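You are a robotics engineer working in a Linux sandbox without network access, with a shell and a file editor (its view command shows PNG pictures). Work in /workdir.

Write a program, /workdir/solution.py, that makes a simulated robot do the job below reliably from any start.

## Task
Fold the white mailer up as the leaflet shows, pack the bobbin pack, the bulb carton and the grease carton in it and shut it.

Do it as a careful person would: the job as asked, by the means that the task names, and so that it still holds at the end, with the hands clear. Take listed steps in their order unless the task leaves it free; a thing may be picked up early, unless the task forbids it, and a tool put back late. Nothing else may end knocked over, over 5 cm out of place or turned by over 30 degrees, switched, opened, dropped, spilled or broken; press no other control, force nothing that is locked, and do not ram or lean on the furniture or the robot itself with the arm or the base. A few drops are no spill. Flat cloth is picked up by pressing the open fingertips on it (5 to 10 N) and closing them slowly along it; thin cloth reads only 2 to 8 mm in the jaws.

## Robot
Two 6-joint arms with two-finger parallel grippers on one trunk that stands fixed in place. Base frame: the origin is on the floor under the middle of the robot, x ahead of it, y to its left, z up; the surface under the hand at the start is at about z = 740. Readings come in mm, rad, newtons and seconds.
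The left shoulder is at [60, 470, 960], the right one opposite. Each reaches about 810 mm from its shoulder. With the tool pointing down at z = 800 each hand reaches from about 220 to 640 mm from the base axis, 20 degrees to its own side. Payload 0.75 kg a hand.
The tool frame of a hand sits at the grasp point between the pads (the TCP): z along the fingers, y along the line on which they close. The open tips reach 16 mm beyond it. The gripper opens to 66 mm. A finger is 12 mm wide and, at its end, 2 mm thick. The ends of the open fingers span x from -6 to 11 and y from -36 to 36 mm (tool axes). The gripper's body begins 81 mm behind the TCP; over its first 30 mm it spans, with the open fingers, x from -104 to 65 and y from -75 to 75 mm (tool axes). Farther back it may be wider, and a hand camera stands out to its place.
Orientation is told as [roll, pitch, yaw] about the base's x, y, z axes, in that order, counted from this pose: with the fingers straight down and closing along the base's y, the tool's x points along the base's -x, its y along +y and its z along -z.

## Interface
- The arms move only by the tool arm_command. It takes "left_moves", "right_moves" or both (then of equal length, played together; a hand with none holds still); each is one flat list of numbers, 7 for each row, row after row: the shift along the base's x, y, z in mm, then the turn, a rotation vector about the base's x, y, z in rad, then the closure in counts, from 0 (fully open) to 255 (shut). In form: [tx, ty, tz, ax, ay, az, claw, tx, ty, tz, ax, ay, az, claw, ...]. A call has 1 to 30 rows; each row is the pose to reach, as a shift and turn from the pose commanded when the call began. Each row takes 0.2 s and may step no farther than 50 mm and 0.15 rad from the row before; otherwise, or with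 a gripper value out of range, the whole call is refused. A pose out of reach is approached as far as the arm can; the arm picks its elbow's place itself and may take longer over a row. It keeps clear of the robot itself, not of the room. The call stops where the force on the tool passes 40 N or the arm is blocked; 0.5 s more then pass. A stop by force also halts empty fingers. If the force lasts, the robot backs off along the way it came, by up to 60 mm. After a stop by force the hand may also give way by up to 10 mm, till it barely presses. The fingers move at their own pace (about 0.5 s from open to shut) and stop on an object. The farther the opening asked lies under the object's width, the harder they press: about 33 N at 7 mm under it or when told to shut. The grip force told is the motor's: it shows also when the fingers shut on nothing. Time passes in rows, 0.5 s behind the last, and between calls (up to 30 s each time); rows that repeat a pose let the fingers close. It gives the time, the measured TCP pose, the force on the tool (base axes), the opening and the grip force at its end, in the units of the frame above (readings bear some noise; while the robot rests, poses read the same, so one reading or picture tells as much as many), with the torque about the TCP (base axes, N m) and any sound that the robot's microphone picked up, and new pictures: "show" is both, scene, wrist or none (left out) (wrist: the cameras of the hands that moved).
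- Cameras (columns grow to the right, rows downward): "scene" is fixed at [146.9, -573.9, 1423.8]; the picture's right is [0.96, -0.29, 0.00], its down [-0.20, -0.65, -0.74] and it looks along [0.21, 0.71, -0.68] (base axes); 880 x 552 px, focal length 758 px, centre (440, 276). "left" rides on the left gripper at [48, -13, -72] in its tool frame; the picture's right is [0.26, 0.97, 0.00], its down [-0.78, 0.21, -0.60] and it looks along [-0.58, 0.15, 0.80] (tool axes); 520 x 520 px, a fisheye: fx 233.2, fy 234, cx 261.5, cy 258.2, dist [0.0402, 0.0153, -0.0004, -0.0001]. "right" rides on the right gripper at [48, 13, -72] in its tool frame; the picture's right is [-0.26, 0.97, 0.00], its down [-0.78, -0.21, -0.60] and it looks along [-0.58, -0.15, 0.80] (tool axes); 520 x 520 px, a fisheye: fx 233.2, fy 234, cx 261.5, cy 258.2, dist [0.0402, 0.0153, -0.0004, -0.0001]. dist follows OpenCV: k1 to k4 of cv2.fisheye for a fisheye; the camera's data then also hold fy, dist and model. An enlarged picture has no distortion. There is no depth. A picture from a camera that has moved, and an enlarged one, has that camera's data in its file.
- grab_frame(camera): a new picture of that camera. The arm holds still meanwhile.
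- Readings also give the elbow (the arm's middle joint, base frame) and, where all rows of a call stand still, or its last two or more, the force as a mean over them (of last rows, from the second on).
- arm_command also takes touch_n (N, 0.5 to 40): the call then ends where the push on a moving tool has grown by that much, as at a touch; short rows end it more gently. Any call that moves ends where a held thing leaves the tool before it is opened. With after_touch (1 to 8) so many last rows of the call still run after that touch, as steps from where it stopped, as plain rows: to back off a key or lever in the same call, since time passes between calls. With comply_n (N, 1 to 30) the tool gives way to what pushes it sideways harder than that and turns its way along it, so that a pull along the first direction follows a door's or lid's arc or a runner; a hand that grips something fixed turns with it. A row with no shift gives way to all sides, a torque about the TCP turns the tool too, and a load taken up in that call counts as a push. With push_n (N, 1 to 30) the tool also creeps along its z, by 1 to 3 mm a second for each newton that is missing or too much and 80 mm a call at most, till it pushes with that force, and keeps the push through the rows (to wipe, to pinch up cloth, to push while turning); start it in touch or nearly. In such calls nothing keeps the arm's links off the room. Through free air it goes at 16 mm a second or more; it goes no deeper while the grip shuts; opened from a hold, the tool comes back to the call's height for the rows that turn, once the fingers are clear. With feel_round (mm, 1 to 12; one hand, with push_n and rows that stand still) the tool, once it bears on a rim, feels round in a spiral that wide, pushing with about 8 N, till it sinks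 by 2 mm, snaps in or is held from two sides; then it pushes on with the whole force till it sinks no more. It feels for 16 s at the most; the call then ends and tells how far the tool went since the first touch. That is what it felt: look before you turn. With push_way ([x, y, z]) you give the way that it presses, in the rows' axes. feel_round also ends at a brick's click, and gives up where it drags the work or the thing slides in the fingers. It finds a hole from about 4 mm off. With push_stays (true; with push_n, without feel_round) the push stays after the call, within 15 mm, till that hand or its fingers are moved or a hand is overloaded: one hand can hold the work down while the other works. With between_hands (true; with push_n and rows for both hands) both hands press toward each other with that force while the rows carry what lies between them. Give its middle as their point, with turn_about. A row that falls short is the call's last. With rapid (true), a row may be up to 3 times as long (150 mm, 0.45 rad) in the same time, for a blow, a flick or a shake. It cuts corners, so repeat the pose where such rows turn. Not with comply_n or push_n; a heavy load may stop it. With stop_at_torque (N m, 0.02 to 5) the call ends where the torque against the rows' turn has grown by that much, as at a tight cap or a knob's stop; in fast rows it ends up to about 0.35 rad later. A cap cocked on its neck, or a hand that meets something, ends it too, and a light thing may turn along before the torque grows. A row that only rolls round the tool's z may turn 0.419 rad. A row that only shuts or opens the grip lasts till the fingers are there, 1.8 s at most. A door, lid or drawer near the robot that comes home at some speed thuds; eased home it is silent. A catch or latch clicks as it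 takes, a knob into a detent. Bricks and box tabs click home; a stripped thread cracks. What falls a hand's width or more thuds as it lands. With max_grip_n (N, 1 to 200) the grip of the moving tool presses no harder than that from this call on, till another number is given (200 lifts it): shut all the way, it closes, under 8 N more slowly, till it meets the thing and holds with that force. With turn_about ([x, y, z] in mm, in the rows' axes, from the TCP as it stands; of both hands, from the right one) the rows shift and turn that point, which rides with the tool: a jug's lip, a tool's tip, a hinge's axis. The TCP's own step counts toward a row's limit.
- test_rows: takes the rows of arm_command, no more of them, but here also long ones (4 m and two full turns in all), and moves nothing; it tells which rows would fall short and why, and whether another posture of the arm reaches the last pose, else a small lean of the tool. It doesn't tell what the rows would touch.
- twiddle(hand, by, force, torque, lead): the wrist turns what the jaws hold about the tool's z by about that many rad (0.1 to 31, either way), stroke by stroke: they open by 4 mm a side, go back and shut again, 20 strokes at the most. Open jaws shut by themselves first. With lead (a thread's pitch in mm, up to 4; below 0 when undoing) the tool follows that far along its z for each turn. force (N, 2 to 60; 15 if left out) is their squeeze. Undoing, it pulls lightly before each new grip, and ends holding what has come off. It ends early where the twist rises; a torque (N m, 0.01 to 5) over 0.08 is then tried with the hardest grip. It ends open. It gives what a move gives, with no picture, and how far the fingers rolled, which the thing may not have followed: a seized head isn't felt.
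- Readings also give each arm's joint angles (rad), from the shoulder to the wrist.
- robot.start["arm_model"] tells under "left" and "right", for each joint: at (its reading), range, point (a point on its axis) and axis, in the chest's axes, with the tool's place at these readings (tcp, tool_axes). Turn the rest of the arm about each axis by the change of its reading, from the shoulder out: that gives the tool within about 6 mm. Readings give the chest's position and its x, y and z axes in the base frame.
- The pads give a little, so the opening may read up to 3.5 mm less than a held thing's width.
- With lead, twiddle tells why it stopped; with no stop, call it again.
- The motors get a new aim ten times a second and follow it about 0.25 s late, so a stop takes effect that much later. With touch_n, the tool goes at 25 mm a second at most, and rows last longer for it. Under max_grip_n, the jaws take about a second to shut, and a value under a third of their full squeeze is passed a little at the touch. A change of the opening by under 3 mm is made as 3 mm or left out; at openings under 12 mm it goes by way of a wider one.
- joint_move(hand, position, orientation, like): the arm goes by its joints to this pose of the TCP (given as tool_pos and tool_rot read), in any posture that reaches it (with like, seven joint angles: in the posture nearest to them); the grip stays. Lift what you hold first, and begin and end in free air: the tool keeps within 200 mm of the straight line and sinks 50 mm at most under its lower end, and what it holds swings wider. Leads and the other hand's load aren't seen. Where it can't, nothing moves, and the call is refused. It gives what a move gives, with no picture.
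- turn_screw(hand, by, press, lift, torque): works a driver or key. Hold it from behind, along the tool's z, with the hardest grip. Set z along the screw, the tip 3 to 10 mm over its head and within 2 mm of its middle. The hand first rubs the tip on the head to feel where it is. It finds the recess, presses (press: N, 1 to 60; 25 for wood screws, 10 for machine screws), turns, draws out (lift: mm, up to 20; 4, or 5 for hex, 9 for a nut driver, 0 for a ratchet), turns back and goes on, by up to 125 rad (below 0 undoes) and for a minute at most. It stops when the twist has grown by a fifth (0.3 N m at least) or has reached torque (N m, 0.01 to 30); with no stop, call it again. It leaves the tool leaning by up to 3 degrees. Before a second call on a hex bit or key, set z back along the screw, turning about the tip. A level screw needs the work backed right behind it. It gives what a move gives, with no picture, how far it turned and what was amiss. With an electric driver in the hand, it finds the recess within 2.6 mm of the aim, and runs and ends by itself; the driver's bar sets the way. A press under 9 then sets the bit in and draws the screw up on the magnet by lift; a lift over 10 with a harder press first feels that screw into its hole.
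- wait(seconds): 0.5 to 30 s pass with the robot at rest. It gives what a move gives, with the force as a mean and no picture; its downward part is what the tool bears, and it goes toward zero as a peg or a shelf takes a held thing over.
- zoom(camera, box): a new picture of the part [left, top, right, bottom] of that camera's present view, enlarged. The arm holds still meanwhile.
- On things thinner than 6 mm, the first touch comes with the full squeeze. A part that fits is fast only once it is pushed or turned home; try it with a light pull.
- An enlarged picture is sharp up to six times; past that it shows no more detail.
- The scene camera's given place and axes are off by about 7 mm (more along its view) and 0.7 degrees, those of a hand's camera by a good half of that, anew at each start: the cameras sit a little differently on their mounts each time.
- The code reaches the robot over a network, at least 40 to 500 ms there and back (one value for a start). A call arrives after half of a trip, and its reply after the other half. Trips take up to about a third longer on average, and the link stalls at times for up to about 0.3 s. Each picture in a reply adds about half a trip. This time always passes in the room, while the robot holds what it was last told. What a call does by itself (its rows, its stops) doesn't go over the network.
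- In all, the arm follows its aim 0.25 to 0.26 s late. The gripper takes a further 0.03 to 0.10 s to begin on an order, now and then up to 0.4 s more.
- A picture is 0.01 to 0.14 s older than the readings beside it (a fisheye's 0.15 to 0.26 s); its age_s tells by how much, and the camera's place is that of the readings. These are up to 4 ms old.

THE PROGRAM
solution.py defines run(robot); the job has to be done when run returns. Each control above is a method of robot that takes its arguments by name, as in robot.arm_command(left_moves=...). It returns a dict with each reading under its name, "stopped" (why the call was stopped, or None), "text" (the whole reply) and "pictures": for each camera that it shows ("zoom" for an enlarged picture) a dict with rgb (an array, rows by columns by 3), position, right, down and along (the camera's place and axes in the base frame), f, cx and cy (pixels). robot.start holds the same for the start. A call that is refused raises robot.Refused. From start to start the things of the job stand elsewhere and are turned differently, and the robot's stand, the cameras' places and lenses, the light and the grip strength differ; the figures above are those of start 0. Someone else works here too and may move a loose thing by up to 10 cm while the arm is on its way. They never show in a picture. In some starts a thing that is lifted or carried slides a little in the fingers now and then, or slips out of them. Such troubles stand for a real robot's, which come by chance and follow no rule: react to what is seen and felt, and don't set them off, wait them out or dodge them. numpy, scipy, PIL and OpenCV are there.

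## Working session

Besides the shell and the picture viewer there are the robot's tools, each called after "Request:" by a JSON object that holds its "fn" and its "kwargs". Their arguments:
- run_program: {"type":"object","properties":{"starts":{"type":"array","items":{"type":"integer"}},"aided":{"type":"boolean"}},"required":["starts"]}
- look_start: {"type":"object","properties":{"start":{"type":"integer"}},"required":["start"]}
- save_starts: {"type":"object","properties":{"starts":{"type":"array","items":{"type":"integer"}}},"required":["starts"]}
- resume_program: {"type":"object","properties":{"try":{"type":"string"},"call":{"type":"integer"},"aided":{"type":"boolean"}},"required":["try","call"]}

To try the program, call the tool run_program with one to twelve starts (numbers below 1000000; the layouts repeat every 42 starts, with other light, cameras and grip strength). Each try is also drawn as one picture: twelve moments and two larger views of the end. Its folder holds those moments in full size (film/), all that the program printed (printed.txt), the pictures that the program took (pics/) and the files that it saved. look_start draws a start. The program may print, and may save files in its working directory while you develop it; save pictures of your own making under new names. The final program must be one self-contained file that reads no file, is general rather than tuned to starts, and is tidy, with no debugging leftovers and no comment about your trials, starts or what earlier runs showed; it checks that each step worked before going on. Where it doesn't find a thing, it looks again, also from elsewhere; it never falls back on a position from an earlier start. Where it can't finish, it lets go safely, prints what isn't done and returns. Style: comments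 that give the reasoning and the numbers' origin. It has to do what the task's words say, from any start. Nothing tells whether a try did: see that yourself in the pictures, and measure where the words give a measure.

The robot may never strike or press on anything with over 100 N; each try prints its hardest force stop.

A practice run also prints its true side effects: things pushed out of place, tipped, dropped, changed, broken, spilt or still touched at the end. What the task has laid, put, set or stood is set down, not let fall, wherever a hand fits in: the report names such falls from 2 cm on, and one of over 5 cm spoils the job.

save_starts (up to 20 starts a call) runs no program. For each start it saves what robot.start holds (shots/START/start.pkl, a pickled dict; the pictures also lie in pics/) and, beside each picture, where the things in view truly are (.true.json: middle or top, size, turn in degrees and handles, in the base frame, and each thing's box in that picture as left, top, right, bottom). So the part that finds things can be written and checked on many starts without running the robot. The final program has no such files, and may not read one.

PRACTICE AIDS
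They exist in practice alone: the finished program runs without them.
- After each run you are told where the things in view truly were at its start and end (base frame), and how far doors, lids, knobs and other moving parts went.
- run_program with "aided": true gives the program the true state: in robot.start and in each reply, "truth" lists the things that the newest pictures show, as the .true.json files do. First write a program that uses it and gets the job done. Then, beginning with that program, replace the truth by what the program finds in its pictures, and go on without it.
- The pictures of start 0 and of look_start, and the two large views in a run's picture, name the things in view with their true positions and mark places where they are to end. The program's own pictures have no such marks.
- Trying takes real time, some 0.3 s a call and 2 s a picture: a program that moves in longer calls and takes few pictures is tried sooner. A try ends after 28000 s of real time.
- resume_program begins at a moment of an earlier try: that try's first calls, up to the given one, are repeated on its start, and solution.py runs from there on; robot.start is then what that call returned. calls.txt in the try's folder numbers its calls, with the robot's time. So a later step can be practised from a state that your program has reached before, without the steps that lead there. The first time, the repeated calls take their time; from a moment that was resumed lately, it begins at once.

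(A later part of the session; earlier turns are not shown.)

Request:
{"fn": "resume_program", "kwargs": {"try": "042_start39", "call": 100, "aided": true}}

```text
start 39: the program ran to its end; ended at 280 s after 34 calls; force stops 0; side effects: parcel right side is still touched; picture: runs/045_start39/film.png
truly, at the start (base frame, mm): white mailer middle [320.0, 115.0, 741.0], turned -90.0 degrees; bobbin pack middle [511.0, -94.0, 748.0], turned -104.0 degrees; white mailer inside top [324.0, 115.0, 743.0], turned -90.0 degrees; bulb carton middle [423.0, -125.0, 753.0], turned 169.0 degrees; grease carton middle [324.0, -195.0, 750.0], turned -52.0 degrees; white mailer left back ear middle [399.0, 219.0, 741.0], turned to 0.0 degrees (shut 90.0, open 0.0); white mailer back wall middle [400.0, 115.0, 741.0], turned to -0.0 degrees (shut 90.0, open 0.0); white mailer left outer wall middle [319.0, 225.0, 741.0], turned to -0.0 degrees (shut 90.0, open 0.0); white mailer left lid wing middle [480.0, 207.0, 741.0], turned to 0.0 degrees (shut 90.0, open 0.0); white mailer left wall top middle [319.0, 255.0, 741.0], turned to 0.0 degrees (shut 90.0, open 0.0); white mailer lid middle [479.0, 115.0, 741.0], turned to -0.0 degrees (shut 90.0, open 0.0); white mailer left inner wall middle [319.0, 284.0, 741.0], turned to 0.0 degrees (shut 90.0, open 0.0); white mailer left front ear middle [240.0, 218.0, 741.0], turned to -0.0 degrees (shut 90.0, open 0.0); white mailer front wall middle [239.0, 115.0, 741.0], turned to -0.0 degrees (shut 90.0, open 0.0); white mailer right back ear middle [399.0, 12.0, 741.0], turned to 0.0 degrees (shut 90.0, open 0.0); white mailer right lid wing middle [480.0, 24.0, 741.0], turned to 0.0 degrees (shut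 90.0, open 0.0)
truly, at the end (base frame, mm): white mailer middle [376.0, 113.0, 742.0], turned -91.0 degrees; bobbin pack middle [511.0, -94.0, 748.0], turned -104.0 degrees; white mailer inside top [380.0, 113.0, 743.0], turned -91.0 degrees; bulb carton middle [423.0, -125.0, 753.0], turned 169.0 degrees; grease carton middle [324.0, -195.0, 750.0], turned -52.0 degrees; white mailer right outer wall middle [374.0, 3.0, 741.0], turned to -0.0 degrees (shut 90.0, open 0.0); white mailer right wall top middle [373.0, -26.0, 741.0], turned to 1.2 degrees (shut 90.0, open 0.0); white mailer front wall middle [296.0, 115.0, 742.0], turned to -0.0 degrees (shut 90.0, open 0.0); white mailer right inner wall middle [372.0, -56.0, 742.0], turned to -0.0 degrees (shut 90.0, open 0.0); white mailer right back ear middle [434.0, 9.0, 766.0], turned to -1.4 degrees (shut 90.0, open 0.0); white mailer right front ear middle [295.0, 12.0, 742.0], turned to 1.4 degrees (shut 90.0, open 0.0); white mailer right lid wing middle [452.0, 21.0, 845.0], turned to 0.2 degrees (shut 90.0, open 0.0); white mailer left front ear middle [299.0, 218.0, 742.0], turned to 0.1 degrees (shut 90.0, open 0.0); white mailer back wall middle [436.0, 112.0, 768.0], turned to 76.6 degrees (shut 90.0, open 0.0); white mailer left outer wall middle [378.0, 223.0, 742.0], turned to 0.0 degrees (shut 90.0, open 0.0); white mailer lid middle [454.0, 112.0, 844.0], turned to 0.5 degrees (shut 90.0, open 0.0)
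truly, parts that move: white mailer left back ear turns from 90 (shut) to 0 (open) degrees: 0 at the start, 0 to 0 on the way, 0 at the end; white mailer back wall turns from 90 (shut) to 0 (open) degrees: -0 at the start, -0 to 76.6 on the way, 76.6 at the end; white mailer left outer wall turns from 90 (shut) to 0 (open) degrees: -0 at the start, -0 to -0 on the way, 0 at the end; white mailer left lid wing turns from 90 (shut) to 0 (open) degrees: 0 at the start, 0 to 51.4 on the way, 51.4 at the end; white mailer left wall top turns from 90 (shut) to 0 (open) degrees: 0 at the start, 0 to 0 on the way, 0 at the end; white mailer lid turns from 90 (shut) to 0 (open) degrees: -0 at the start, -0 to 0.5 on the way, 0.5 at the end; white mailer left inner wall turns from 90 (shut) to 0 (open) degrees: 0 at the start, 0 to 0 on the way, 0 at the end; white mailer left front ear turns from 90 (shut) to 0 (open) degrees: -0 at the start, -0 to 0.1 on the way, 0.1 at the end
0 [  26.1 -105.7   -2. ] 29.1 4.1 -0.0 0 [368.0, 113.0, 742.0] [-12.1 -12.8  10.9] [103.1  -2.6   4.6]
0 [  24.1 -102.9    0.7] 29.1 3.1 2.3 1 [372.0, 113.0, 743.0] [-1.6 -8.  -7.8] [103.7  -1.5   4.7]
11 [  24.  -101.9    4.2] 29.1 3.2 5.2 2 [373.0, 113.0, 744.0] [-2.9 -8.1 -7.5] [103.8  -1.1   4.7]
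15 [  23.4 -101.2    7.2] 29.1 3.3 7.5 2 [374.0, 113.0, 745.0] [-1.5 -8.  -8.4] [103.9  -0.8   4.8]
19 [ 22.6 -99.5  10.5] 29.1 3.4 11.0 3 [375.0, 113.0, 745.0] [-1.9 -6.7 -8.8] [103.9  -0.5   4.9]
20 [ 21.3 -79.1  18.6] 24.0 0.0 -0.0 0 [376.0, 113.0, 742.0] [-0.6 -0.2 -3. ] [104.1  -0.3   4.9]
21 [ 22.8 -66.1  21.9] 0.0 0.1 -0.0 0 [376.0, 113.0, 742.0] [ 1.2 -0.4 -5.5] [104.   -0.3   4.9]
22 [ 23.1 -65.9  22.3] 0.0 0.0 -0.0 0 [376.0, 113.0, 742.0] [ 2.3  0.2 -4. ] [104.   -0.3   4.9]
23 [ 23.4 -65.8  22.9] 0.0 0.0 -0.0 0 [376.0, 113.0, 742.0] [ 1.4  1.9 -5. ] [104.   -0.3   4.9]
== fine call 134 [376. 113.] -91 {'back': 77, 'wingL': 51}
```

```bash
cd /workdir && ls && ls dev tmp && cat b.sh && wc -l dev/*.py && ls runs/045_start39
```

```text
b.sh
dev
pics
runs
shots
solution.py
start0
tmp
dev:
backA.pkl
base0.py
dbg.py
dragB.pkl
e1.py
e10.py
e11.py
e12.py
e13.py
e14.py
e15.py
e16.py
e17.py
e2.py
e3.py
e4.py
e5.py
e6.py
e7.py
e8.py
e9.py
job.py
p1_core.py
p2_vision.py
p3_mailer.py
prefront.pkl
st39.pkl
wing.pkl

tmp:
a.py
cal.pkl
cam.py
clear.py
fit0.py
fr.py
fr2.py
geo.py
hand.png
kin.py
left.png
lib.py
m.png
m2.png
mosaic.py
o.txt
r.png
rect.py
right.png
s1.py
s2.py
s3.py
s4.py
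s5.py
s6.py
s7.pkl
s7.py
s8.py
s9.py
z.png
#!/bin/bash
cd /workdir; cat dev/p[0-9]_*.py dev/dbg.py "$@" > solution.py; python3 -c "import ast;ast.parse(open('solution.py').read())"; date +%T
   27 dev/base0.py
   50 dev/dbg.py
   17 dev/e1.py
   30 dev/e10.py
   14 dev/e11.py
   10 dev/e12.py
   25 dev/e13.py
   21 dev/e14.py
   32 dev/e15.py
   18 dev/e16.py
   31 dev/e17.py
   18 dev/e2.py
   26 dev/e3.py
   24 dev/e4.py
   19 dev/e5.py
   23 dev/e6.py
   12 dev/e7.py
   31 dev/e8.py
   29 dev/e9.py
   58 dev/job.py
  272 dev/p1_core.py
  144 dev/p2_vision.py
   48 dev/p3_mailer.py
  979 total
calls.txt
film
film.png
fine.pkl
pics
printed.txt
solution.py
z0.png
z11.png
z15.png
z19.png
z20.png
z21.png
z22.png
z23.png
```

```bash
cd /workdir && cat dev/p1_core.py
```

```text
from collections import namedtuple

import cv2
import numpy as np
from scipy.ndimage import map_coordinates
from scipy.optimize import least_squares
from scipy.spatial.transform import Rotation

HANDS = ("left", "right")
X, Y, Z = np.eye(3)


# ---------------------------------------------------------------- geometry

def vec(*values):
    return np.array(values, float)


def unit(v):
    return np.asarray(v, float) / np.linalg.norm(v)


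def turn(v):
    """Rotation matrix of a rotation vector (Rodrigues)."""
    angle = np.sqrt(v[0] * v[0] + v[1] * v[1] + v[2] * v[2])
    if angle < 1e-12:
        return np.eye(3)
    k = np.array([[0, -v[2], v[1]], [v[2], 0, -v[0]], [-v[1], v[0], 0]]) / angle
    return np.eye(3) + np.sin(angle) * k + (1 - np.cos(angle)) * (k @ k)


def about(axis, degrees):
    return turn(unit(axis) * np.radians(degrees))


def rotvec(matrix):
    return Rotation.from_matrix(matrix).as_rotvec()


def tool_axes(reading):
    """Columns: the tool's x, y, z for a [roll, pitch, yaw] reading."""
    return Rotation.from_euler("xyz", reading).as_matrix() @ np.diag([-1.0, 1.0, -1.0])


def camera_axes(picture):
    axes = np.column_stack([picture[k] for k in ("right", "down", "along")])
    return Rotation.from_matrix(axes).as_matrix()


def pointing(way, side):
    """Tool axes with the fingers along `way` and the camera toward `side`."""
    z = unit(way)
    x = unit(side - z * (z @ side))
    return np.column_stack([x, np.cross(z, x), z])


# ---------------------------------------------------------------- arms

class Unfinished(Exception):
    """A step failed and could not be mended."""


JOINTS = [0, 1, 3, 4, 5, 6]      # the third of the seven readings is a dummy
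TIP = vec(2.3, 0, 16)
WRIST = vec(0, 0, -199.75)
SLACK = vec(4.5, 10, 7, 2.5, 2, 5.5) * 1e-3
SAG = vec(5.5, 2.75, 2.9, 11.5, 11.5, 14) * 1e-3
Goal = namedtuple("Goal", "tip rot gap push", defaults=[np.zeros(3)])


class Arm:
    """One arm: its chain, its calibration and what it was last told."""

    def __init__(self, name, start):
        model = start["arm_model"][name]
        chest = vec(*start["chest position"])
        self.name = name
        self.rest = vec(*model["at"])[JOINTS]
        self.limits = np.array(model["range"])[JOINTS]
        self.points = np.array(model["point"])[JOINTS] + chest
        self.axes = np.array([unit(model["axis"][j]) for j in JOINTS])
        self.tcp = vec(*model["tcp"]) + chest
        self.frame = Rotation.from_matrix(np.array(model["tool_axes"]).T).as_matrix()
        self.offsets = np.zeros(6)       # true joint angles less the readings
        self.mount = np.zeros(6)         # the camera's shift and turn, tool axes
        self.gap = start[name + "_grip_width"]
        self.push = np.zeros(3)
        self.q = self.rest.copy()
        self.read(start)
        self.lag = np.zeros(6)           # where in its slack each joint's command stands
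        self.order = self.q + self.sag(self.q)
        self.aim = self.q.copy()         # where the last path was to end
        picture = start["pictures"][name]
        _, _, tcp, rot = self.chain(self.q)
        self.lens = (rot.T @ (picture["position"] - tcp), rot.T @ camera_axes(picture))

    def chain(self, q):
        """Joint points, joint axes, TCP and tool axes at the angles q."""
        rot, shift = np.eye(3), np.zeros(3)
        points, axes = np.empty((6, 3)), np.empty((6, 3))
        for j in range(6):
            points[j], axes[j] = rot @ self.points[j] + shift, rot @ self.axes[j]
            rot = rot @ turn(self.axes[j] * (q[j] - self.rest[j]))
            shift = points[j] - rot @ self.points[j]
        return points, axes, rot @ self.tcp + shift, rot @ self.frame

    def solve(self, tcp, rot, q):
        """Joint angles near q for a TCP pose, or None."""
        for _ in range(40):
            points, axes, at, now = self.chain(q)
            miss = np.r_[(tcp - at) / 200, rotvec(rot @ now.T)]
            if np.abs(miss).max() < 2e-5:
                return q
            jac = np.vstack([np.cross(axes, at - points).T / 200, axes.T])
            step = np.linalg.solve(jac.T @ jac + 1e-6 * np.eye(6), jac.T @ miss)
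            q = q + step * min(1, 0.3 / np.abs(step).max())
        return None

    def load(self, q):
        points, axes, tcp, rot = self.chain(q)
        masses = [(1, 0.79, points[1] + 0.75 * (points[2] - points[1])),
                  (2, 0.32, (points[2] + points[3]) / 2), (3, 0.41, (points[3] + points[4]) / 2),
                  (5, 0.70, tcp + rot @ vec(-20, 0, -100))]
        return vec(*[sum(np.cross(at - points[j], vec(0, 0, -9.81e-3 * kg)) @ axes[j]
                         for last, kg, at in masses if last >= j) for j in range(6)])

    def sag(self, q, push=None):
        """How far each joint's command must lie ahead to bear the arm and to push."""
        torque = -self.load(q)
        if push is not None:
            points, axes, tcp, rot = self.chain(q)
            torque += np.cross(axes, tcp + rot @ TIP - points) @ push / 1000
        return SAG * torque

    def read(self, reply):
        """Joint angles from the TCP reading, which is finer than their own."""
        coarse = vec(*reply[self.name + "_joint angles"])[JOINTS]
        points, axes, tcp, rot = self.chain(coarse)
        miss = vec(*reply[self.name + "_tool_pos"]) - tcp
        jac = np.cross(axes, tcp - points).T
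        self.q = coarse + jac.T @ np.linalg.solve(jac @ jac.T + 100 * np.eye(3), miss)
        self.width = reply[self.name + "_grip_width"]
        self.force = vec(*reply[self.name + "_wrist_force"])

    def pose(self, q=None):
        """True place of the fingertips and true tool axes."""
        _, _, tcp, rot = self.chain((self.q if q is None else q) + self.offsets)
        return tcp + rot @ TIP, rot

    def reach(self, target, lever, q):
        """Turn the first three joints of q till the point `lever` of the tool is on the target."""
        q = q.copy()
        for _ in range(40):
            points, axes, tcp, rot = self.chain(q + self.offsets)
            at = tcp + rot @ lever
            if np.abs(target - at).max() < 0.01:
                return q
            step = np.linalg.lstsq(np.cross(axes[:3], at - points[:3]).T, target - at, rcond=None)[0]
            q[:3] += step * min(1, 0.3 / np.abs(step).max())
        raise Unfinished(f"the {self.name} arm cannot reach {np.round(target)}")

    def angles(self, tip, rot):
        """Joint readings that put the fingertips there, with the elbow up and the wrist unwound."""
        q = self.reach(tip + rot @ (WRIST - TIP), WRIST, self.rest)
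        q[3:] = -self.offsets[3:]
        _, axes, _, straight = self.chain(q + self.offsets)
        sense = np.sign(axes[3] @ straight[:, 2])
        q[3:] += Rotation.from_matrix(straight.T @ rot).as_euler("ZYZ") * vec(sense, 1, sense)
        q = self.reach(tip, TIP, q)
        if (q < self.limits[:, 0]).any() or (q > self.limits[:, 1]).any():
            raise Unfinished(f"the {self.name} arm's joints do not allow the pose at {np.round(tip)}")
        return q

    def camera(self, q, offsets=None, mount=None):
        """True place and axes of the hand's camera."""
        offsets = self.offsets if offsets is None else offsets
        mount = self.mount if mount is None else mount
        _, _, tcp, rot = self.chain(q + offsets)
        return tcp + rot @ (self.lens[0] + mount[:3]), rot @ turn(mount[3:]) @ self.lens[1]

    def rows(self, steps):
        """Rows of one call that lead the joints through (angles, gap, push) steps."""
        _, _, tcp0, rot0 = self.chain(self.order)
        rows = []
        for q, gap, push in steps:
            self.lag = np.clip(self.lag + 8 * (q - self.aim), -SLACK, SLACK)
            self.aim, self.gap, self.push = q, gap, push
            ahead = self.sag(q, push)
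            strain = ahead - self.sag(q)
            self.lag = np.where(np.abs(strain) > SLACK, SLACK * np.sign(strain), self.lag)
            self.order = q + ahead + self.lag
            _, _, tcp, rot = self.chain(self.order)
            claw = np.clip(255 * (1 - gap / 66), 0, 255)
            rows += [*(tcp - tcp0), *rotvec(rot @ rot0.T), round(claw)]
        return [float(v) for v in rows]

    def take_stock(self, before):
        """After a free move: the command is whatever explains the readings."""
        moved = self.q - before
        lag = np.clip(self.order - self.sag(self.q) - self.q, -SLACK, SLACK)
        driven = (np.abs(moved) > 3e-3) & (np.abs(self.lag) >= SLACK)
        self.lag = np.where(driven, self.lag, lag)
        self.aim, self.push = self.q.copy(), np.zeros(3)
        self.order = self.q + self.sag(self.q) + self.lag


class Rig:
    """Both arms, moved along paths of (fingertip place, tool axes, gap)."""

    def __init__(self, robot):
        self.robot = robot
        self.arms = {name: Arm(name, robot.start) for name in HANDS}
        self.reply = robot.start

    def note(self, reply):
        self.reply = reply
        for arm in self.arms.values():
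            arm.read(reply)

    def plan(self, paths, pace):
        """Cut the paths into rows of at most `pace` mm; hands keep in step.

        The tips go straight while the wrist's joints turn evenly, which never winds a joint up.
        """
        plans = {name: [] for name in paths}
        last = {name: (arm.aim, Goal(*arm.pose(arm.aim), arm.gap, arm.push)) for name, arm in self.arms.items()}
        for k in range(max(map(len, paths.values()))):
            goals = {name: path[min(k, len(path) - 1)] for name, path in paths.items()}
            ends = {name: (self.arms[name].angles(goal.tip, goal.rot), goal) for name, goal in goals.items()}
            count = 1
            for name, (q, goal) in ends.items():
                old_q, old = last[name]
                count = max(count, np.linalg.norm(goal.tip - old.tip) / pace, np.linalg.norm(goal.push - old.push) / 5,
                            np.linalg.norm(q - old_q) / 0.08)
            count = int(np.ceil(count))
            for name, steps in plans.items():
                (old_q, old), (q, new) = last[name], ends[name]
                for t in np.arange(1, count + 1) / count:
                    between = self.arms[name].reach(old.tip + t * (new.tip - old.tip), TIP, old_q + t * (q - old_q))
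                    steps.append((between, old.gap + t * (new.gap - old.gap), old.push + t * (new.push - old.push)))
            last = ends
        return plans

    def move(self, pace=35, touching=False, **options):
        """Follow left= and right= paths. Unless `touching`, the hands end in free air."""
        paths = {name: options.pop(name) for name in HANDS if name in options}
        paths = {name: path if isinstance(path, list) else [path] for name, path in paths.items()}
        plans = self.plan(paths, pace)
        for first in range(0, len(next(iter(plans.values()))), 30):
            before = {name: self.arms[name].q for name in plans}
            rows = {name + "_moves": self.arms[name].rows(steps[first:first + 30]) for name, steps in plans.items()}
            self.note(self.robot.arm_command(**rows, **options))
            stopped = self.reply["stopped"] or "out of reach" in self.reply["text"]
            if stopped or not touching:
                for name in plans:
                    self.arms[name].take_stock(before[name])
            if stopped:
                return False
        return True

    def settle(self, within=0.8, tries=4, **goals):
        """Nudge the hands onto their goals."""
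        for _ in range(tries):
            off = {name: goal for name, goal in goals.items()
                   if np.linalg.norm(self.arms[name].pose()[0] - goal[0]) > within}
            if not off:
                break
            self.move(**off)

    def look(self, name):
        self.seen = self.robot.grab_frame(camera=name)
        return View(self.seen["pictures"][name], self.arms.get(name))
```

```bash
cd /workdir && cat dev/p2_vision.py dev/p3_mailer.py
```

```text
# ---------------------------------------------------------------- seeing

TABLE = 740.0
CARD = 3.0


class View:
    """A picture together with the camera that took it."""

    def __init__(self, picture, arm=None):
        self.picture, self.arm = picture, arm
        self.rgb = picture["rgb"].astype(np.float32)
        if arm is not None:
            rot = camera_axes(picture) @ arm.lens[1].T
            q = arm.solve(picture["position"] - rot @ arm.lens[0], rot, arm.q)
            self.q, self.width = arm.q.copy() if q is None else q, arm.width

    def camera(self):
        if self.arm is None:
            return self.picture["position"], camera_axes(self.picture)
        return self.arm.camera(self.q)

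    def project(self, points, camera=None):
        place, axes = self.camera() if camera is None else camera
        p, local = self.picture, (points - place) @ axes
        if p.get("model") == "fisheye":
            radius = np.hypot(local[..., 0], local[..., 1]) + 1e-9
            angle = np.arctan2(radius, local[..., 2])
            scale = angle * np.polyval([*p["dist"][::-1], 1], angle ** 2) / radius
        else:
            scale = 1 / np.maximum(local[..., 2], 1e-3)
        return np.stack([p["cx"] + p["f"] * scale * local[..., 0],
                         p["cy"] + p.get("fy", p["f"]) * scale * local[..., 1]], -1)

    def sample(self, channel, pixels):
        return map_coordinates(self.rgb[..., channel], [pixels[..., 1], pixels[..., 0]], order=1)


RIM = [[(11, -106), (80, -106)],
       [(81, -104.2), (104.5, -102.2), (129.3, -88), (129.3, -60)],
       [(137, -51.2), (193.4, -47.6), (193.4, -40)], [(193.4, -16), (193.4, 16)],
       [(193.4, 40), (193.4, 47.6), (137, 51.2)],
       [(129.3, 60), (129.3, 88), (104.5, 102.2), (81, 104.2)],
       [(115.7, 156), (115.7, 189.4), (73, 204.2)], [(67.3, 213), (67.3, 238)], [(48, 258), (0, 258)]]
SLOTS = [[(74.3, y), (74.3, y + 22.5), (78.5, y + 22.5), (78.5, y), (74.3, y)] for y in (17, -39.5)]


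def rim_points(lines, step=4):
    """Points along the right half's lines and their mirror images, with outward normals."""
    points, normals = [], []
    for line in lines:
        for a, b in zip(np.array(line, float), np.array(line[1:], float)):
            count, way = max(1, int(np.linalg.norm(b - a) / step)), unit(b - a)
            for t in (np.arange(count) + 0.5) / count:
                x, y = a + t * (b - a)
                points += [(x, y, CARD), (-x, y, CARD)]
                normals += [(way[1], -way[0], 0), (-way[1], -way[0], 0)]
    return np.array(points), np.array(normals)


class Site:
    """Where the mailer's bottom lies: x to its right, y toward its lid, z up from the table."""

    def __init__(self, x, y, yaw):
        self.values = vec(x, y, yaw)
        self.origin, self.rot = vec(x, y, TABLE), turn(Z * yaw)

    def world(self, points):
        return np.asarray(points, float) @ self.rot.T + self.origin

    def local(self, points):
        return (points - self.origin) @ self.rot

    def goal(self, tip, rot, gap, push=(0, 0, 0)):
        return Goal(self.world(tip), self.rot @ rot, gap, self.rot @ push)


def find_edges(view, camera, points, normals, reach, holes=False):
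    """Seek the step from white card to table across each point's edge."""
    pixels = view.project(points, camera)
    along = view.project(points + 0.5 * np.cross(normals, Z), camera) - pixels
    across = np.stack([-along[:, 1], along[:, 0]], 1) / np.linalg.norm(along, axis=1)[:, None]
    across *= np.sign(((view.project(points + 0.5 * normals, camera) - pixels) * across).sum(1))[:, None]
    steps = np.arange(-reach - 3, reach + 3.01, 0.5)
    lines = pixels[:, None] + steps[None, :, None] * across[:, None]
    blue, red = view.sample(2, lines), view.sample(0, lines)
    drop, fits = np.zeros_like(blue), np.zeros(blue.shape, bool)
    drop[:, 2:-2] = blue[:, :-4] - blue[:, 4:]
    fits[:, 6:-6] = (blue[:, :-12] > 110) & ((red[:, 12:] > 70) | holes)
    best = (drop * fits * np.exp(-0.5 * (steps / reach) ** 2)).argmax(1).clip(1, len(steps) - 2)
    rows = np.arange(len(best))
    a, b, c = drop[rows, best - 1], drop[rows, best], drop[rows, best + 1]
    shift = steps[best] + 0.5 * np.clip(0.5 * (a - c) / np.minimum(a - 2 * b + c, -1e-6), -1, 1)
    found = fits[rows, best] & (b > 20)
    if view.arm is not None:
        found &= np.hypot(*(pixels - 260).T) < 255
    return found, (pixels + across * shift[:, None])[found], across[found]


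def match_blank(view, site, reaches=(28, 20, 12, 8, 5, 3, 3)):
    """Pair the flat blank's rim with edges in the picture, letting the camera give way."""
    place, axes = view.camera()
    rim, slots = rim_points(RIM), rim_points(SLOTS)
    points, normals = np.vstack([rim[0], slots[0]]), np.vstack([rim[1], slots[1]])
    holes = np.arange(len(points)) >= len(rim[0])
    change = np.zeros(6)
    for reach in reaches:
        used = ~holes | (reach <= 5)
        world = site.world(points[used])
        camera = place + change[:3], turn(change[3:]) @ axes
        found, pixels, across = find_edges(view, camera, world, normals[used] @ site.rot.T, reach, holes[used, None])

        def misses(c):
            seen = view.project(world[found], (place + c[:3], turn(c[3:]) @ axes))
            return np.r_[((seen - pixels) * across).sum(1), c[:3] / 30, c[3:] / 0.2]

        change = least_squares(misses, change, loss="cauchy", f_scale=max(reach / 4, 0.5),
                               x_scale=[1, 1, 1, 0.005, 0.005, 0.005]).x
    good = np.abs(misses(change)[:-6]) < 0.8
    if good.sum() < 70 or good.mean() < 0.7:
        return None
    return view, points[found][good], pixels[good], across[good]


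def calibrate(arms, sites, matches):
    """Fit joint offsets, camera mounts and the blank's sites to all matches (site number, match)."""
    spread = np.tile(np.r_[np.radians([2, 1.5, 1.5, 4, 4, 4]), [3] * 3, np.radians([0.4] * 3)], 2)

    def misses(v):
        out = [v[:24] / spread]
        for number, (view, points, pixels, across) in matches:
            own = v[12 * HANDS.index(view.arm.name):][:12]
            camera = view.arm.camera(view.q, own[:6], own[6:])
            seen = view.project(Site(*v[24 + 3 * number:][:3]).world(points), camera)
            out.append(((seen - pixels) * across).sum(1) * 0.7)
        return np.concatenate(out)

    first = np.concatenate([np.r_[arms[n].offsets, arms[n].mount] for n in HANDS] + [s.values for s in sites])
    fit = least_squares(misses, first, x_scale=np.r_[spread, np.tile([3, 3, 0.02], len(sites))])
    for k, name in enumerate(HANDS):
        arms[name].offsets, arms[name].mount = fit.x[12 * k:][:6], fit.x[12 * k + 6:][:6]
    return [Site(*values) for values in fit.x[24:].reshape(-1, 3)], np.sqrt(np.mean(fit.fun[24:] ** 2)) / 0.7


# ---------------------------------------------------------------- the mailer

def mirrored(half):
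    return half + [(-x, y) for x, y in half[::-1]]


# name: (the panel it hangs on, a point of its crease, the way it points when flat, outline)
PANELS = {
    "base": (None, None, None, mirrored([(83.3, -54), (83.3, 54)])),
    "front": ("base", (0, -54), -Y, mirrored([(0, -95.5), (7.4, -98.6), (10.5, -106), (80, -106), (80, -54)])),
    "back": ("base", (0, 54), Y, mirrored([(80, 54), (80, 107)])),
    "lid": ("back", (0, 107), Y, mirrored([(72.3, 107), (72.3, 211.5)])),
    "flap": ("lid", (0, 211.5), Y, mirrored([(67.3, 211.5), (67.3, 240), (62, 252.7), (49.3, 258)])),
}
EAR = [(80, 56.5), (126, 56.5), (129.3, 60), (129.3, 88), (104.5, 102.2), (80, 104.2)]
for _side in (-1, 1):
    for _name, _parent, _x, _outline in [
            ("front ear", "front", 80, [(x, -y) for x, y in EAR[::-1]]),
            ("back ear", "back", 80, EAR),
            ("outer", "base", 83.3, [(83.3, -55), (136.4, -55), (136.4, 55), (83.3, 55)]),
            ("top", ("outer", _side), 136.4, [(136.4, -51.2), (143.1, -51.2), (143.1, 51.2), (136.4, 51.2)]),
            ("inner", ("top", _side), 143.1, [(143.1, -51), (193.4, -47.6), (193.4, 47.6), (143.1, 51)]),
            ("wing", "lid", 72.3, [(72.3, 110), (89, 113.5), (103, 123), (112.5, 137), (115.7, 154),
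                                   (115.7, 189.4), (72.3, 204.2)])]:
        PANELS[_name, _side] = (_parent, (_side * _x, 0), _side * X,
                                [(_side * x, y) for x, y in _outline[::_side]])


def panel_frame(name, folds):
    """Rotation and shift that take a panel from the flat blank to where `folds` (degrees) put it."""
    parent, crease, way, _ = PANELS[name]
    if parent is None:
        return np.eye(3), np.zeros(3)
    rot, shift = panel_frame(parent, folds)
    own, crease = about(np.cross(way, Z), folds.get(name, 0)), vec(*crease, CARD / 2)
    return rot @ own, shift + rot @ (crease - own @ crease)


def folded(name, points, folds):
    rot, shift = panel_frame(name, folds)
    return np.asarray(points, float) @ rot.T + shift


def leaning(right, back, camera):
    """Tool axes of a hand whose body leans by so many degrees, with its camera toward `camera`."""
    return pointing(-vec(np.tan(np.radians(right)), np.tan(np.radians(back)), 1), camera)
```

```bash
cd /workdir && cat dev/dbg.py dev/job.py dev/e16.py
```

```text
import pickle, os, sys
np.set_printoptions(precision=1, suppress=True, linewidth=160)
def true(reply,name):
    for t in reply.get('truth') or []:
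        if t['name']==name: return t
def true_site(reply):
    t=true(reply,'white mailer')
    return t and Site(*t['centre'][:2],np.radians(t['yaw']))
SHORT=lambda n:''.join({'left':'L','right':'R'}.get(w,w[:3].capitalize()) for w in n.split()[2:] if w!='wall')
def angles(reply):
    m=true(reply,'white mailer')
    s=f"[{m['centre']} {m['yaw']:.0f} t{m['tilt']}] " if m else ''
    return s+' '.join(f"{SHORT(t['name'])}={t['now']:.0f}" for t in sorted(reply.get('truth') or [],key=lambda t:t['name']) if 'now' in t and abs(t['now'])>1.5)
def save_state(rig,fn,**extra):
    pickle.dump(dict(arms={n:dict(a.__dict__) for n,a in rig.arms.items()},**extra),open(fn,'wb'))
def load_rig(robot,fn):
    d=pickle.load(open(fn,'rb')); rig=Rig.__new__(Rig); rig.robot=robot; rig.reply=robot.start; rig.arms={}
    for n,v in d['arms'].items():
        a=Arm.__new__(Arm); a.push=np.zeros(3); a.__dict__.update(v); rig.arms[n]=a
    return rig,d
TN={'front':'front wall','back':'back wall','lid':'lid','flap':'tuck flap'}
for _s,_w in((-1,'left'),(1,'right')):
    for _k,_n in (('front ear','front ear'),('back ear','back ear'),('outer','outer wall'),('top','wall top'),('inner','inner wall'),('wing','lid wing')): TN[_k,_s]=_w+' '+_n
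KNOWN={}
def true_folds(reply):
    for k,n in TN.items():
        t=true(reply,'white mailer '+n)
        if t: KNOWN[k]=t['now']
    return dict(KNOWN)
def torques(rig,h):
    a=rig.arms[h]; P,A,t,r=a.chain(a.q); w=vec(*rig.reply[h+'_torque'])
    return np.cross(A,t-P)@a.force/1000+A@w,(a.order-a.q-a.sag(a.q))*1000

class Counted:
    def __init__(s,robot,n): s.r,s.n=robot,n
    def __getattr__(s,k):
        f=getattr(s.r,k)
        if k in('start','Refused'): return f
        def g(**kw):
            s.n+=1; return f(**kw)
        return g
def stages(robot,fn,*steps,first=30):
    n=pickle.load(open(fn,'rb')).get('n',first); robot=Counted(robot,n); J=Job(robot,fn); KNOWN.update(J.d.get('known',{}))
    try:
        for f in steps:
            f(J); J.see(); save_state(J.rig,f.__name__+'.pkl',site=J.site.values,n=robot.n,known=dict(KNOWN))
            print('==',f.__name__,'call',robot.n,J.site.values[:2],round(np.degrees(J.site.values[2])),{(k if isinstance(k,str) else k[0]+'LR'[k[1]>0]):round(v) for k,v in KNOWN.items() if abs(v)>1.5})
    except Unfinished as e: print('UNFINISHED',e)
def cs(t): return np.cos(np.radians(t))
def sn(t): return np.sin(np.radians(t))
def rad(t): return vec(0,cs(t),sn(t))
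def hp(az,lean,cam=-1):
    d=vec(cs(az),sn(az),0); return pointing(-Z-np.tan(np.radians(lean))*d,cam*d)
class Job:
    def __init__(s,robot,fn):
        s.rig,s.d=load_rig(robot,fn); s.robot=robot; s.site=Site(*s.d['site']); s.keys=[]
    def see(s,h='left'):
        s.rig.look(h); t=true_site(s.rig.seen)
        if t is None: s.rig.look('scene'); t=true_site(s.rig.seen)
        s.site=t or s.site; true_folds(s.rig.seen)
    def rep(s,tag,w,side=0):
        W=s.rig.arms[w]; r=s.rig.reply; f=true_folds(r); t=true_site(r)
        print(' ',tag,s.site.local(W.pose()[0])+side*W.width/2,'g',W.width,r[w+'_grasp_force'],[round(f.get(k,0)) for k in s.keys],t and np.r_[s.site.local(t.origin)[:2],np.degrees(t.values[2]-s.site.values[2])].round(),(r['stopped'] or '')[:50])
    def go(s,h,*goals,**k): return s.rig.move(**{h:[s.site.goal(*g) for g in goals]},**k)
    def at(s,h): return s.site.local(s.rig.arms[h].pose()[0])
    def hold(s,h,x,y,R,F=22,up=70,gap=66,load=(0,0,0)):
        p=s.at(h)
        s.go(h,([*p[:2],max(up,p[2])],R,gap),([x,y,up],R,gap),([x,y,12],R,gap))
        s.go(h,([x,y,3],R,gap),([x,y,3],R,gap,-F*Z),pace=4,touching=True)
        d=unit(np.cross(R[:,1],Z)); tilt=0; log=[]
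        for _ in range(7 if gap>20 else 0):
            share=np.clip(vec(*s.rig.reply[h+'_torque'])@s.site.rot@d/max(s.rig.arms[h].force[2],5)/(gap/2000),-1,1); log.append(share)
            if abs(share)<.35: break
            tilt+=.7*share; s.go(h,([x,y,3],about(d,tilt)@R,gap,-F*Z),touching=True)
        R=about(d,tilt)@R; print('  hold',h,np.array(log),round(tilt,1),s.rig.arms[h].force)
        if np.any(load): s.go(h,([x,y,3],about(np.cross(Z,load),.14*np.linalg.norm(load))@R,gap,-F*Z),touching=True); print('  biased',vec(*s.rig.reply[h+'_torque'])@s.site.rot,s.rig.arms[h].force)
        return R
    def lift(s,w,o,out,r,cam,top=55,F=4.5,lean=9):
        R=pointing(-Z-np.tan(np.radians(lean))*out,cam); side=R[:,1]*np.sign(R[:,1]@out); W=s.rig.arms[w]
        G=lambda rad,a,g,f=(0,0,0),dz=0,claw=None:(o+rad*(cs(a)*out+sn(a)*Z)+dz*Z-side*g/2,R,g if claw is None else claw,vec(*f))
        s.go(w,G(r+6,0,66,dz=70),G(r+6,0,66,dz=14)); s.rig.settle(**{w:s.site.goal(*G(r+6,0,66,dz=9))})
        zs=[]; z=lambda:(s.at(w)+side*W.width/2)[2]
        for dz in range(0,-19,-3):
            s.go(w,G(r+6,0,66,dz=dz),pace=3,touching=True); zs.append(z())
            if len(zs)>2 and zs[-3]-zs[-1]<1.2: break
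        print('  stair',dz,np.array(zs))
        for _ in range(2): s.go(w,*[G(r+6,0,66,dz=dz,claw=0)]*2,touching=True,max_grip_n=F)
        s.rep('in',w,side); z0=zs[-1]; rr=r+2
        s.go(w,G(rr,0,66,dz=dz,claw=0),pace=1.2,touching=True)
        while z()<z0+4 and dz<16:
            dz+=1.5; rr=max(rr-.8,r-5); s.go(w,G(rr,0,66,dz=dz,claw=0),touching=True)
        s.rep('eased %.0f'%dz,w,side); a0=np.degrees(dz/r)+5
        s.go(w,*[G(r-5,a,66,claw=0) for a in np.linspace(a0,top,8)],pace=3,touching=True); s.rep('top',w,side)
        s.go(w,G(r-5,top,66,claw=66),G(r-5,top,66,claw=66),G(r+8,top-25,50),G(r+8,5,40),max_grip_n=200); s.rep('off',w,side)
        return G,side
    def unhold(s,h,up=25):
        W=s.rig.arms[h]; p,R=W.pose(); s.rig.move(**{h:[Goal(p+8*Z,R,W.gap),Goal(p+up*Z,R,W.gap)]},pace=8)
    def drag(s,h,x,y,R,to,F=20,up=70):
        R=s.hold(h,x,y,R,F=F,up=up); a=s.site.values; W=s.rig.arms[h]
        path=[Site(*(a+t*(to-a))).goal([x,y,3],R,66,-F*Z) for t in np.linspace(0,1,7)]
        drag=.4*F*unit(path[-1].tip-path[0].tip); path=[g._replace(push=g.push+drag) for g in path]
        s.rig.move(**{h:path},pace=8,touching=True); print('  drag miss',W.pose()[0]-path[-1].tip); s.unhold(h,up)
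    def press(s,w,g,z,side=0,most=16):
        for F in range(3,most,3):
            if s.at(w)[2]<z: break
            s.go(w,(*g[:3],-F*Z),touching=True); s.rep('F%d'%F,w)
def zoomtip(J,w,p,name,half=22):
    v=J.rig.look(w); u=v.project(J.site.world(p)); z=J.robot.zoom(camera=w,box=[float(u[0]-half),float(u[1]-half),float(u[0]+half),float(u[1]+half)])
    cv2.imwrite(name,z['pictures']['zoom']['rgb'][:,:,::-1])
def fine(J):
    s=J; w='left'; o=vec(24,-54,0); out=-Y; r=52; F=4.5; lean=9; s.keys=['front']
    R=pointing(-Z-np.tan(np.radians(lean))*out,X); side=R[:,1]*np.sign(R[:,1]@out); W=s.rig.arms[w]
    G=lambda rad,a,g,f=(0,0,0),dz=0,claw=None:(o+rad*(cs(a)*out+sn(a)*Z)+dz*Z-side*g/2,R,g if claw is None else claw,vec(*f))
    def rep(t):
        m=true(s.rig.reply,'white mailer'); print(round(t),s.at(w)+side*W.width/2,W.width,s.rig.reply['left_grasp_force'],true(s.rig.reply,'white mailer front wall')['now'],m['tilt'],m['centre'],s.site.rot.T@W.force,s.at('right'))
    s.go(w,G(r+6,0,66,dz=70),G(r+6,0,66,dz=14)); s.rig.settle(**{w:s.site.goal(*G(r+6,0,66,dz=9))})
    for dz in (0,-3,-6): s.go(w,G(r+6,0,66,dz=dz),pace=3,touching=True)
    for _ in range(2): s.go(w,*[G(r+6,0,66,dz=dz,claw=0)]*2,touching=True,max_grip_n=F)
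    s.go(w,G(r+2,0,66,dz=dz,claw=0),pace=1.2,touching=True); rep(0)
    s.go(w,G(r-3,0,66,dz=6,claw=0),pace=1,touching=True); rep(0)
    zoomtip(J,w,s.at(w)+side*W.width/2,'z0.png',40)
    for a in (11,15,19,20,21,22,23):
        s.go(w,G(r-3,a,66,claw=0),pace=2,touching=True); rep(a); zoomtip(J,w,s.at(w)+side*W.width/2,f'z{a}.png',40)
def run(robot): stages(robot,'/workdir/dev/prefront.pkl',fine)
```

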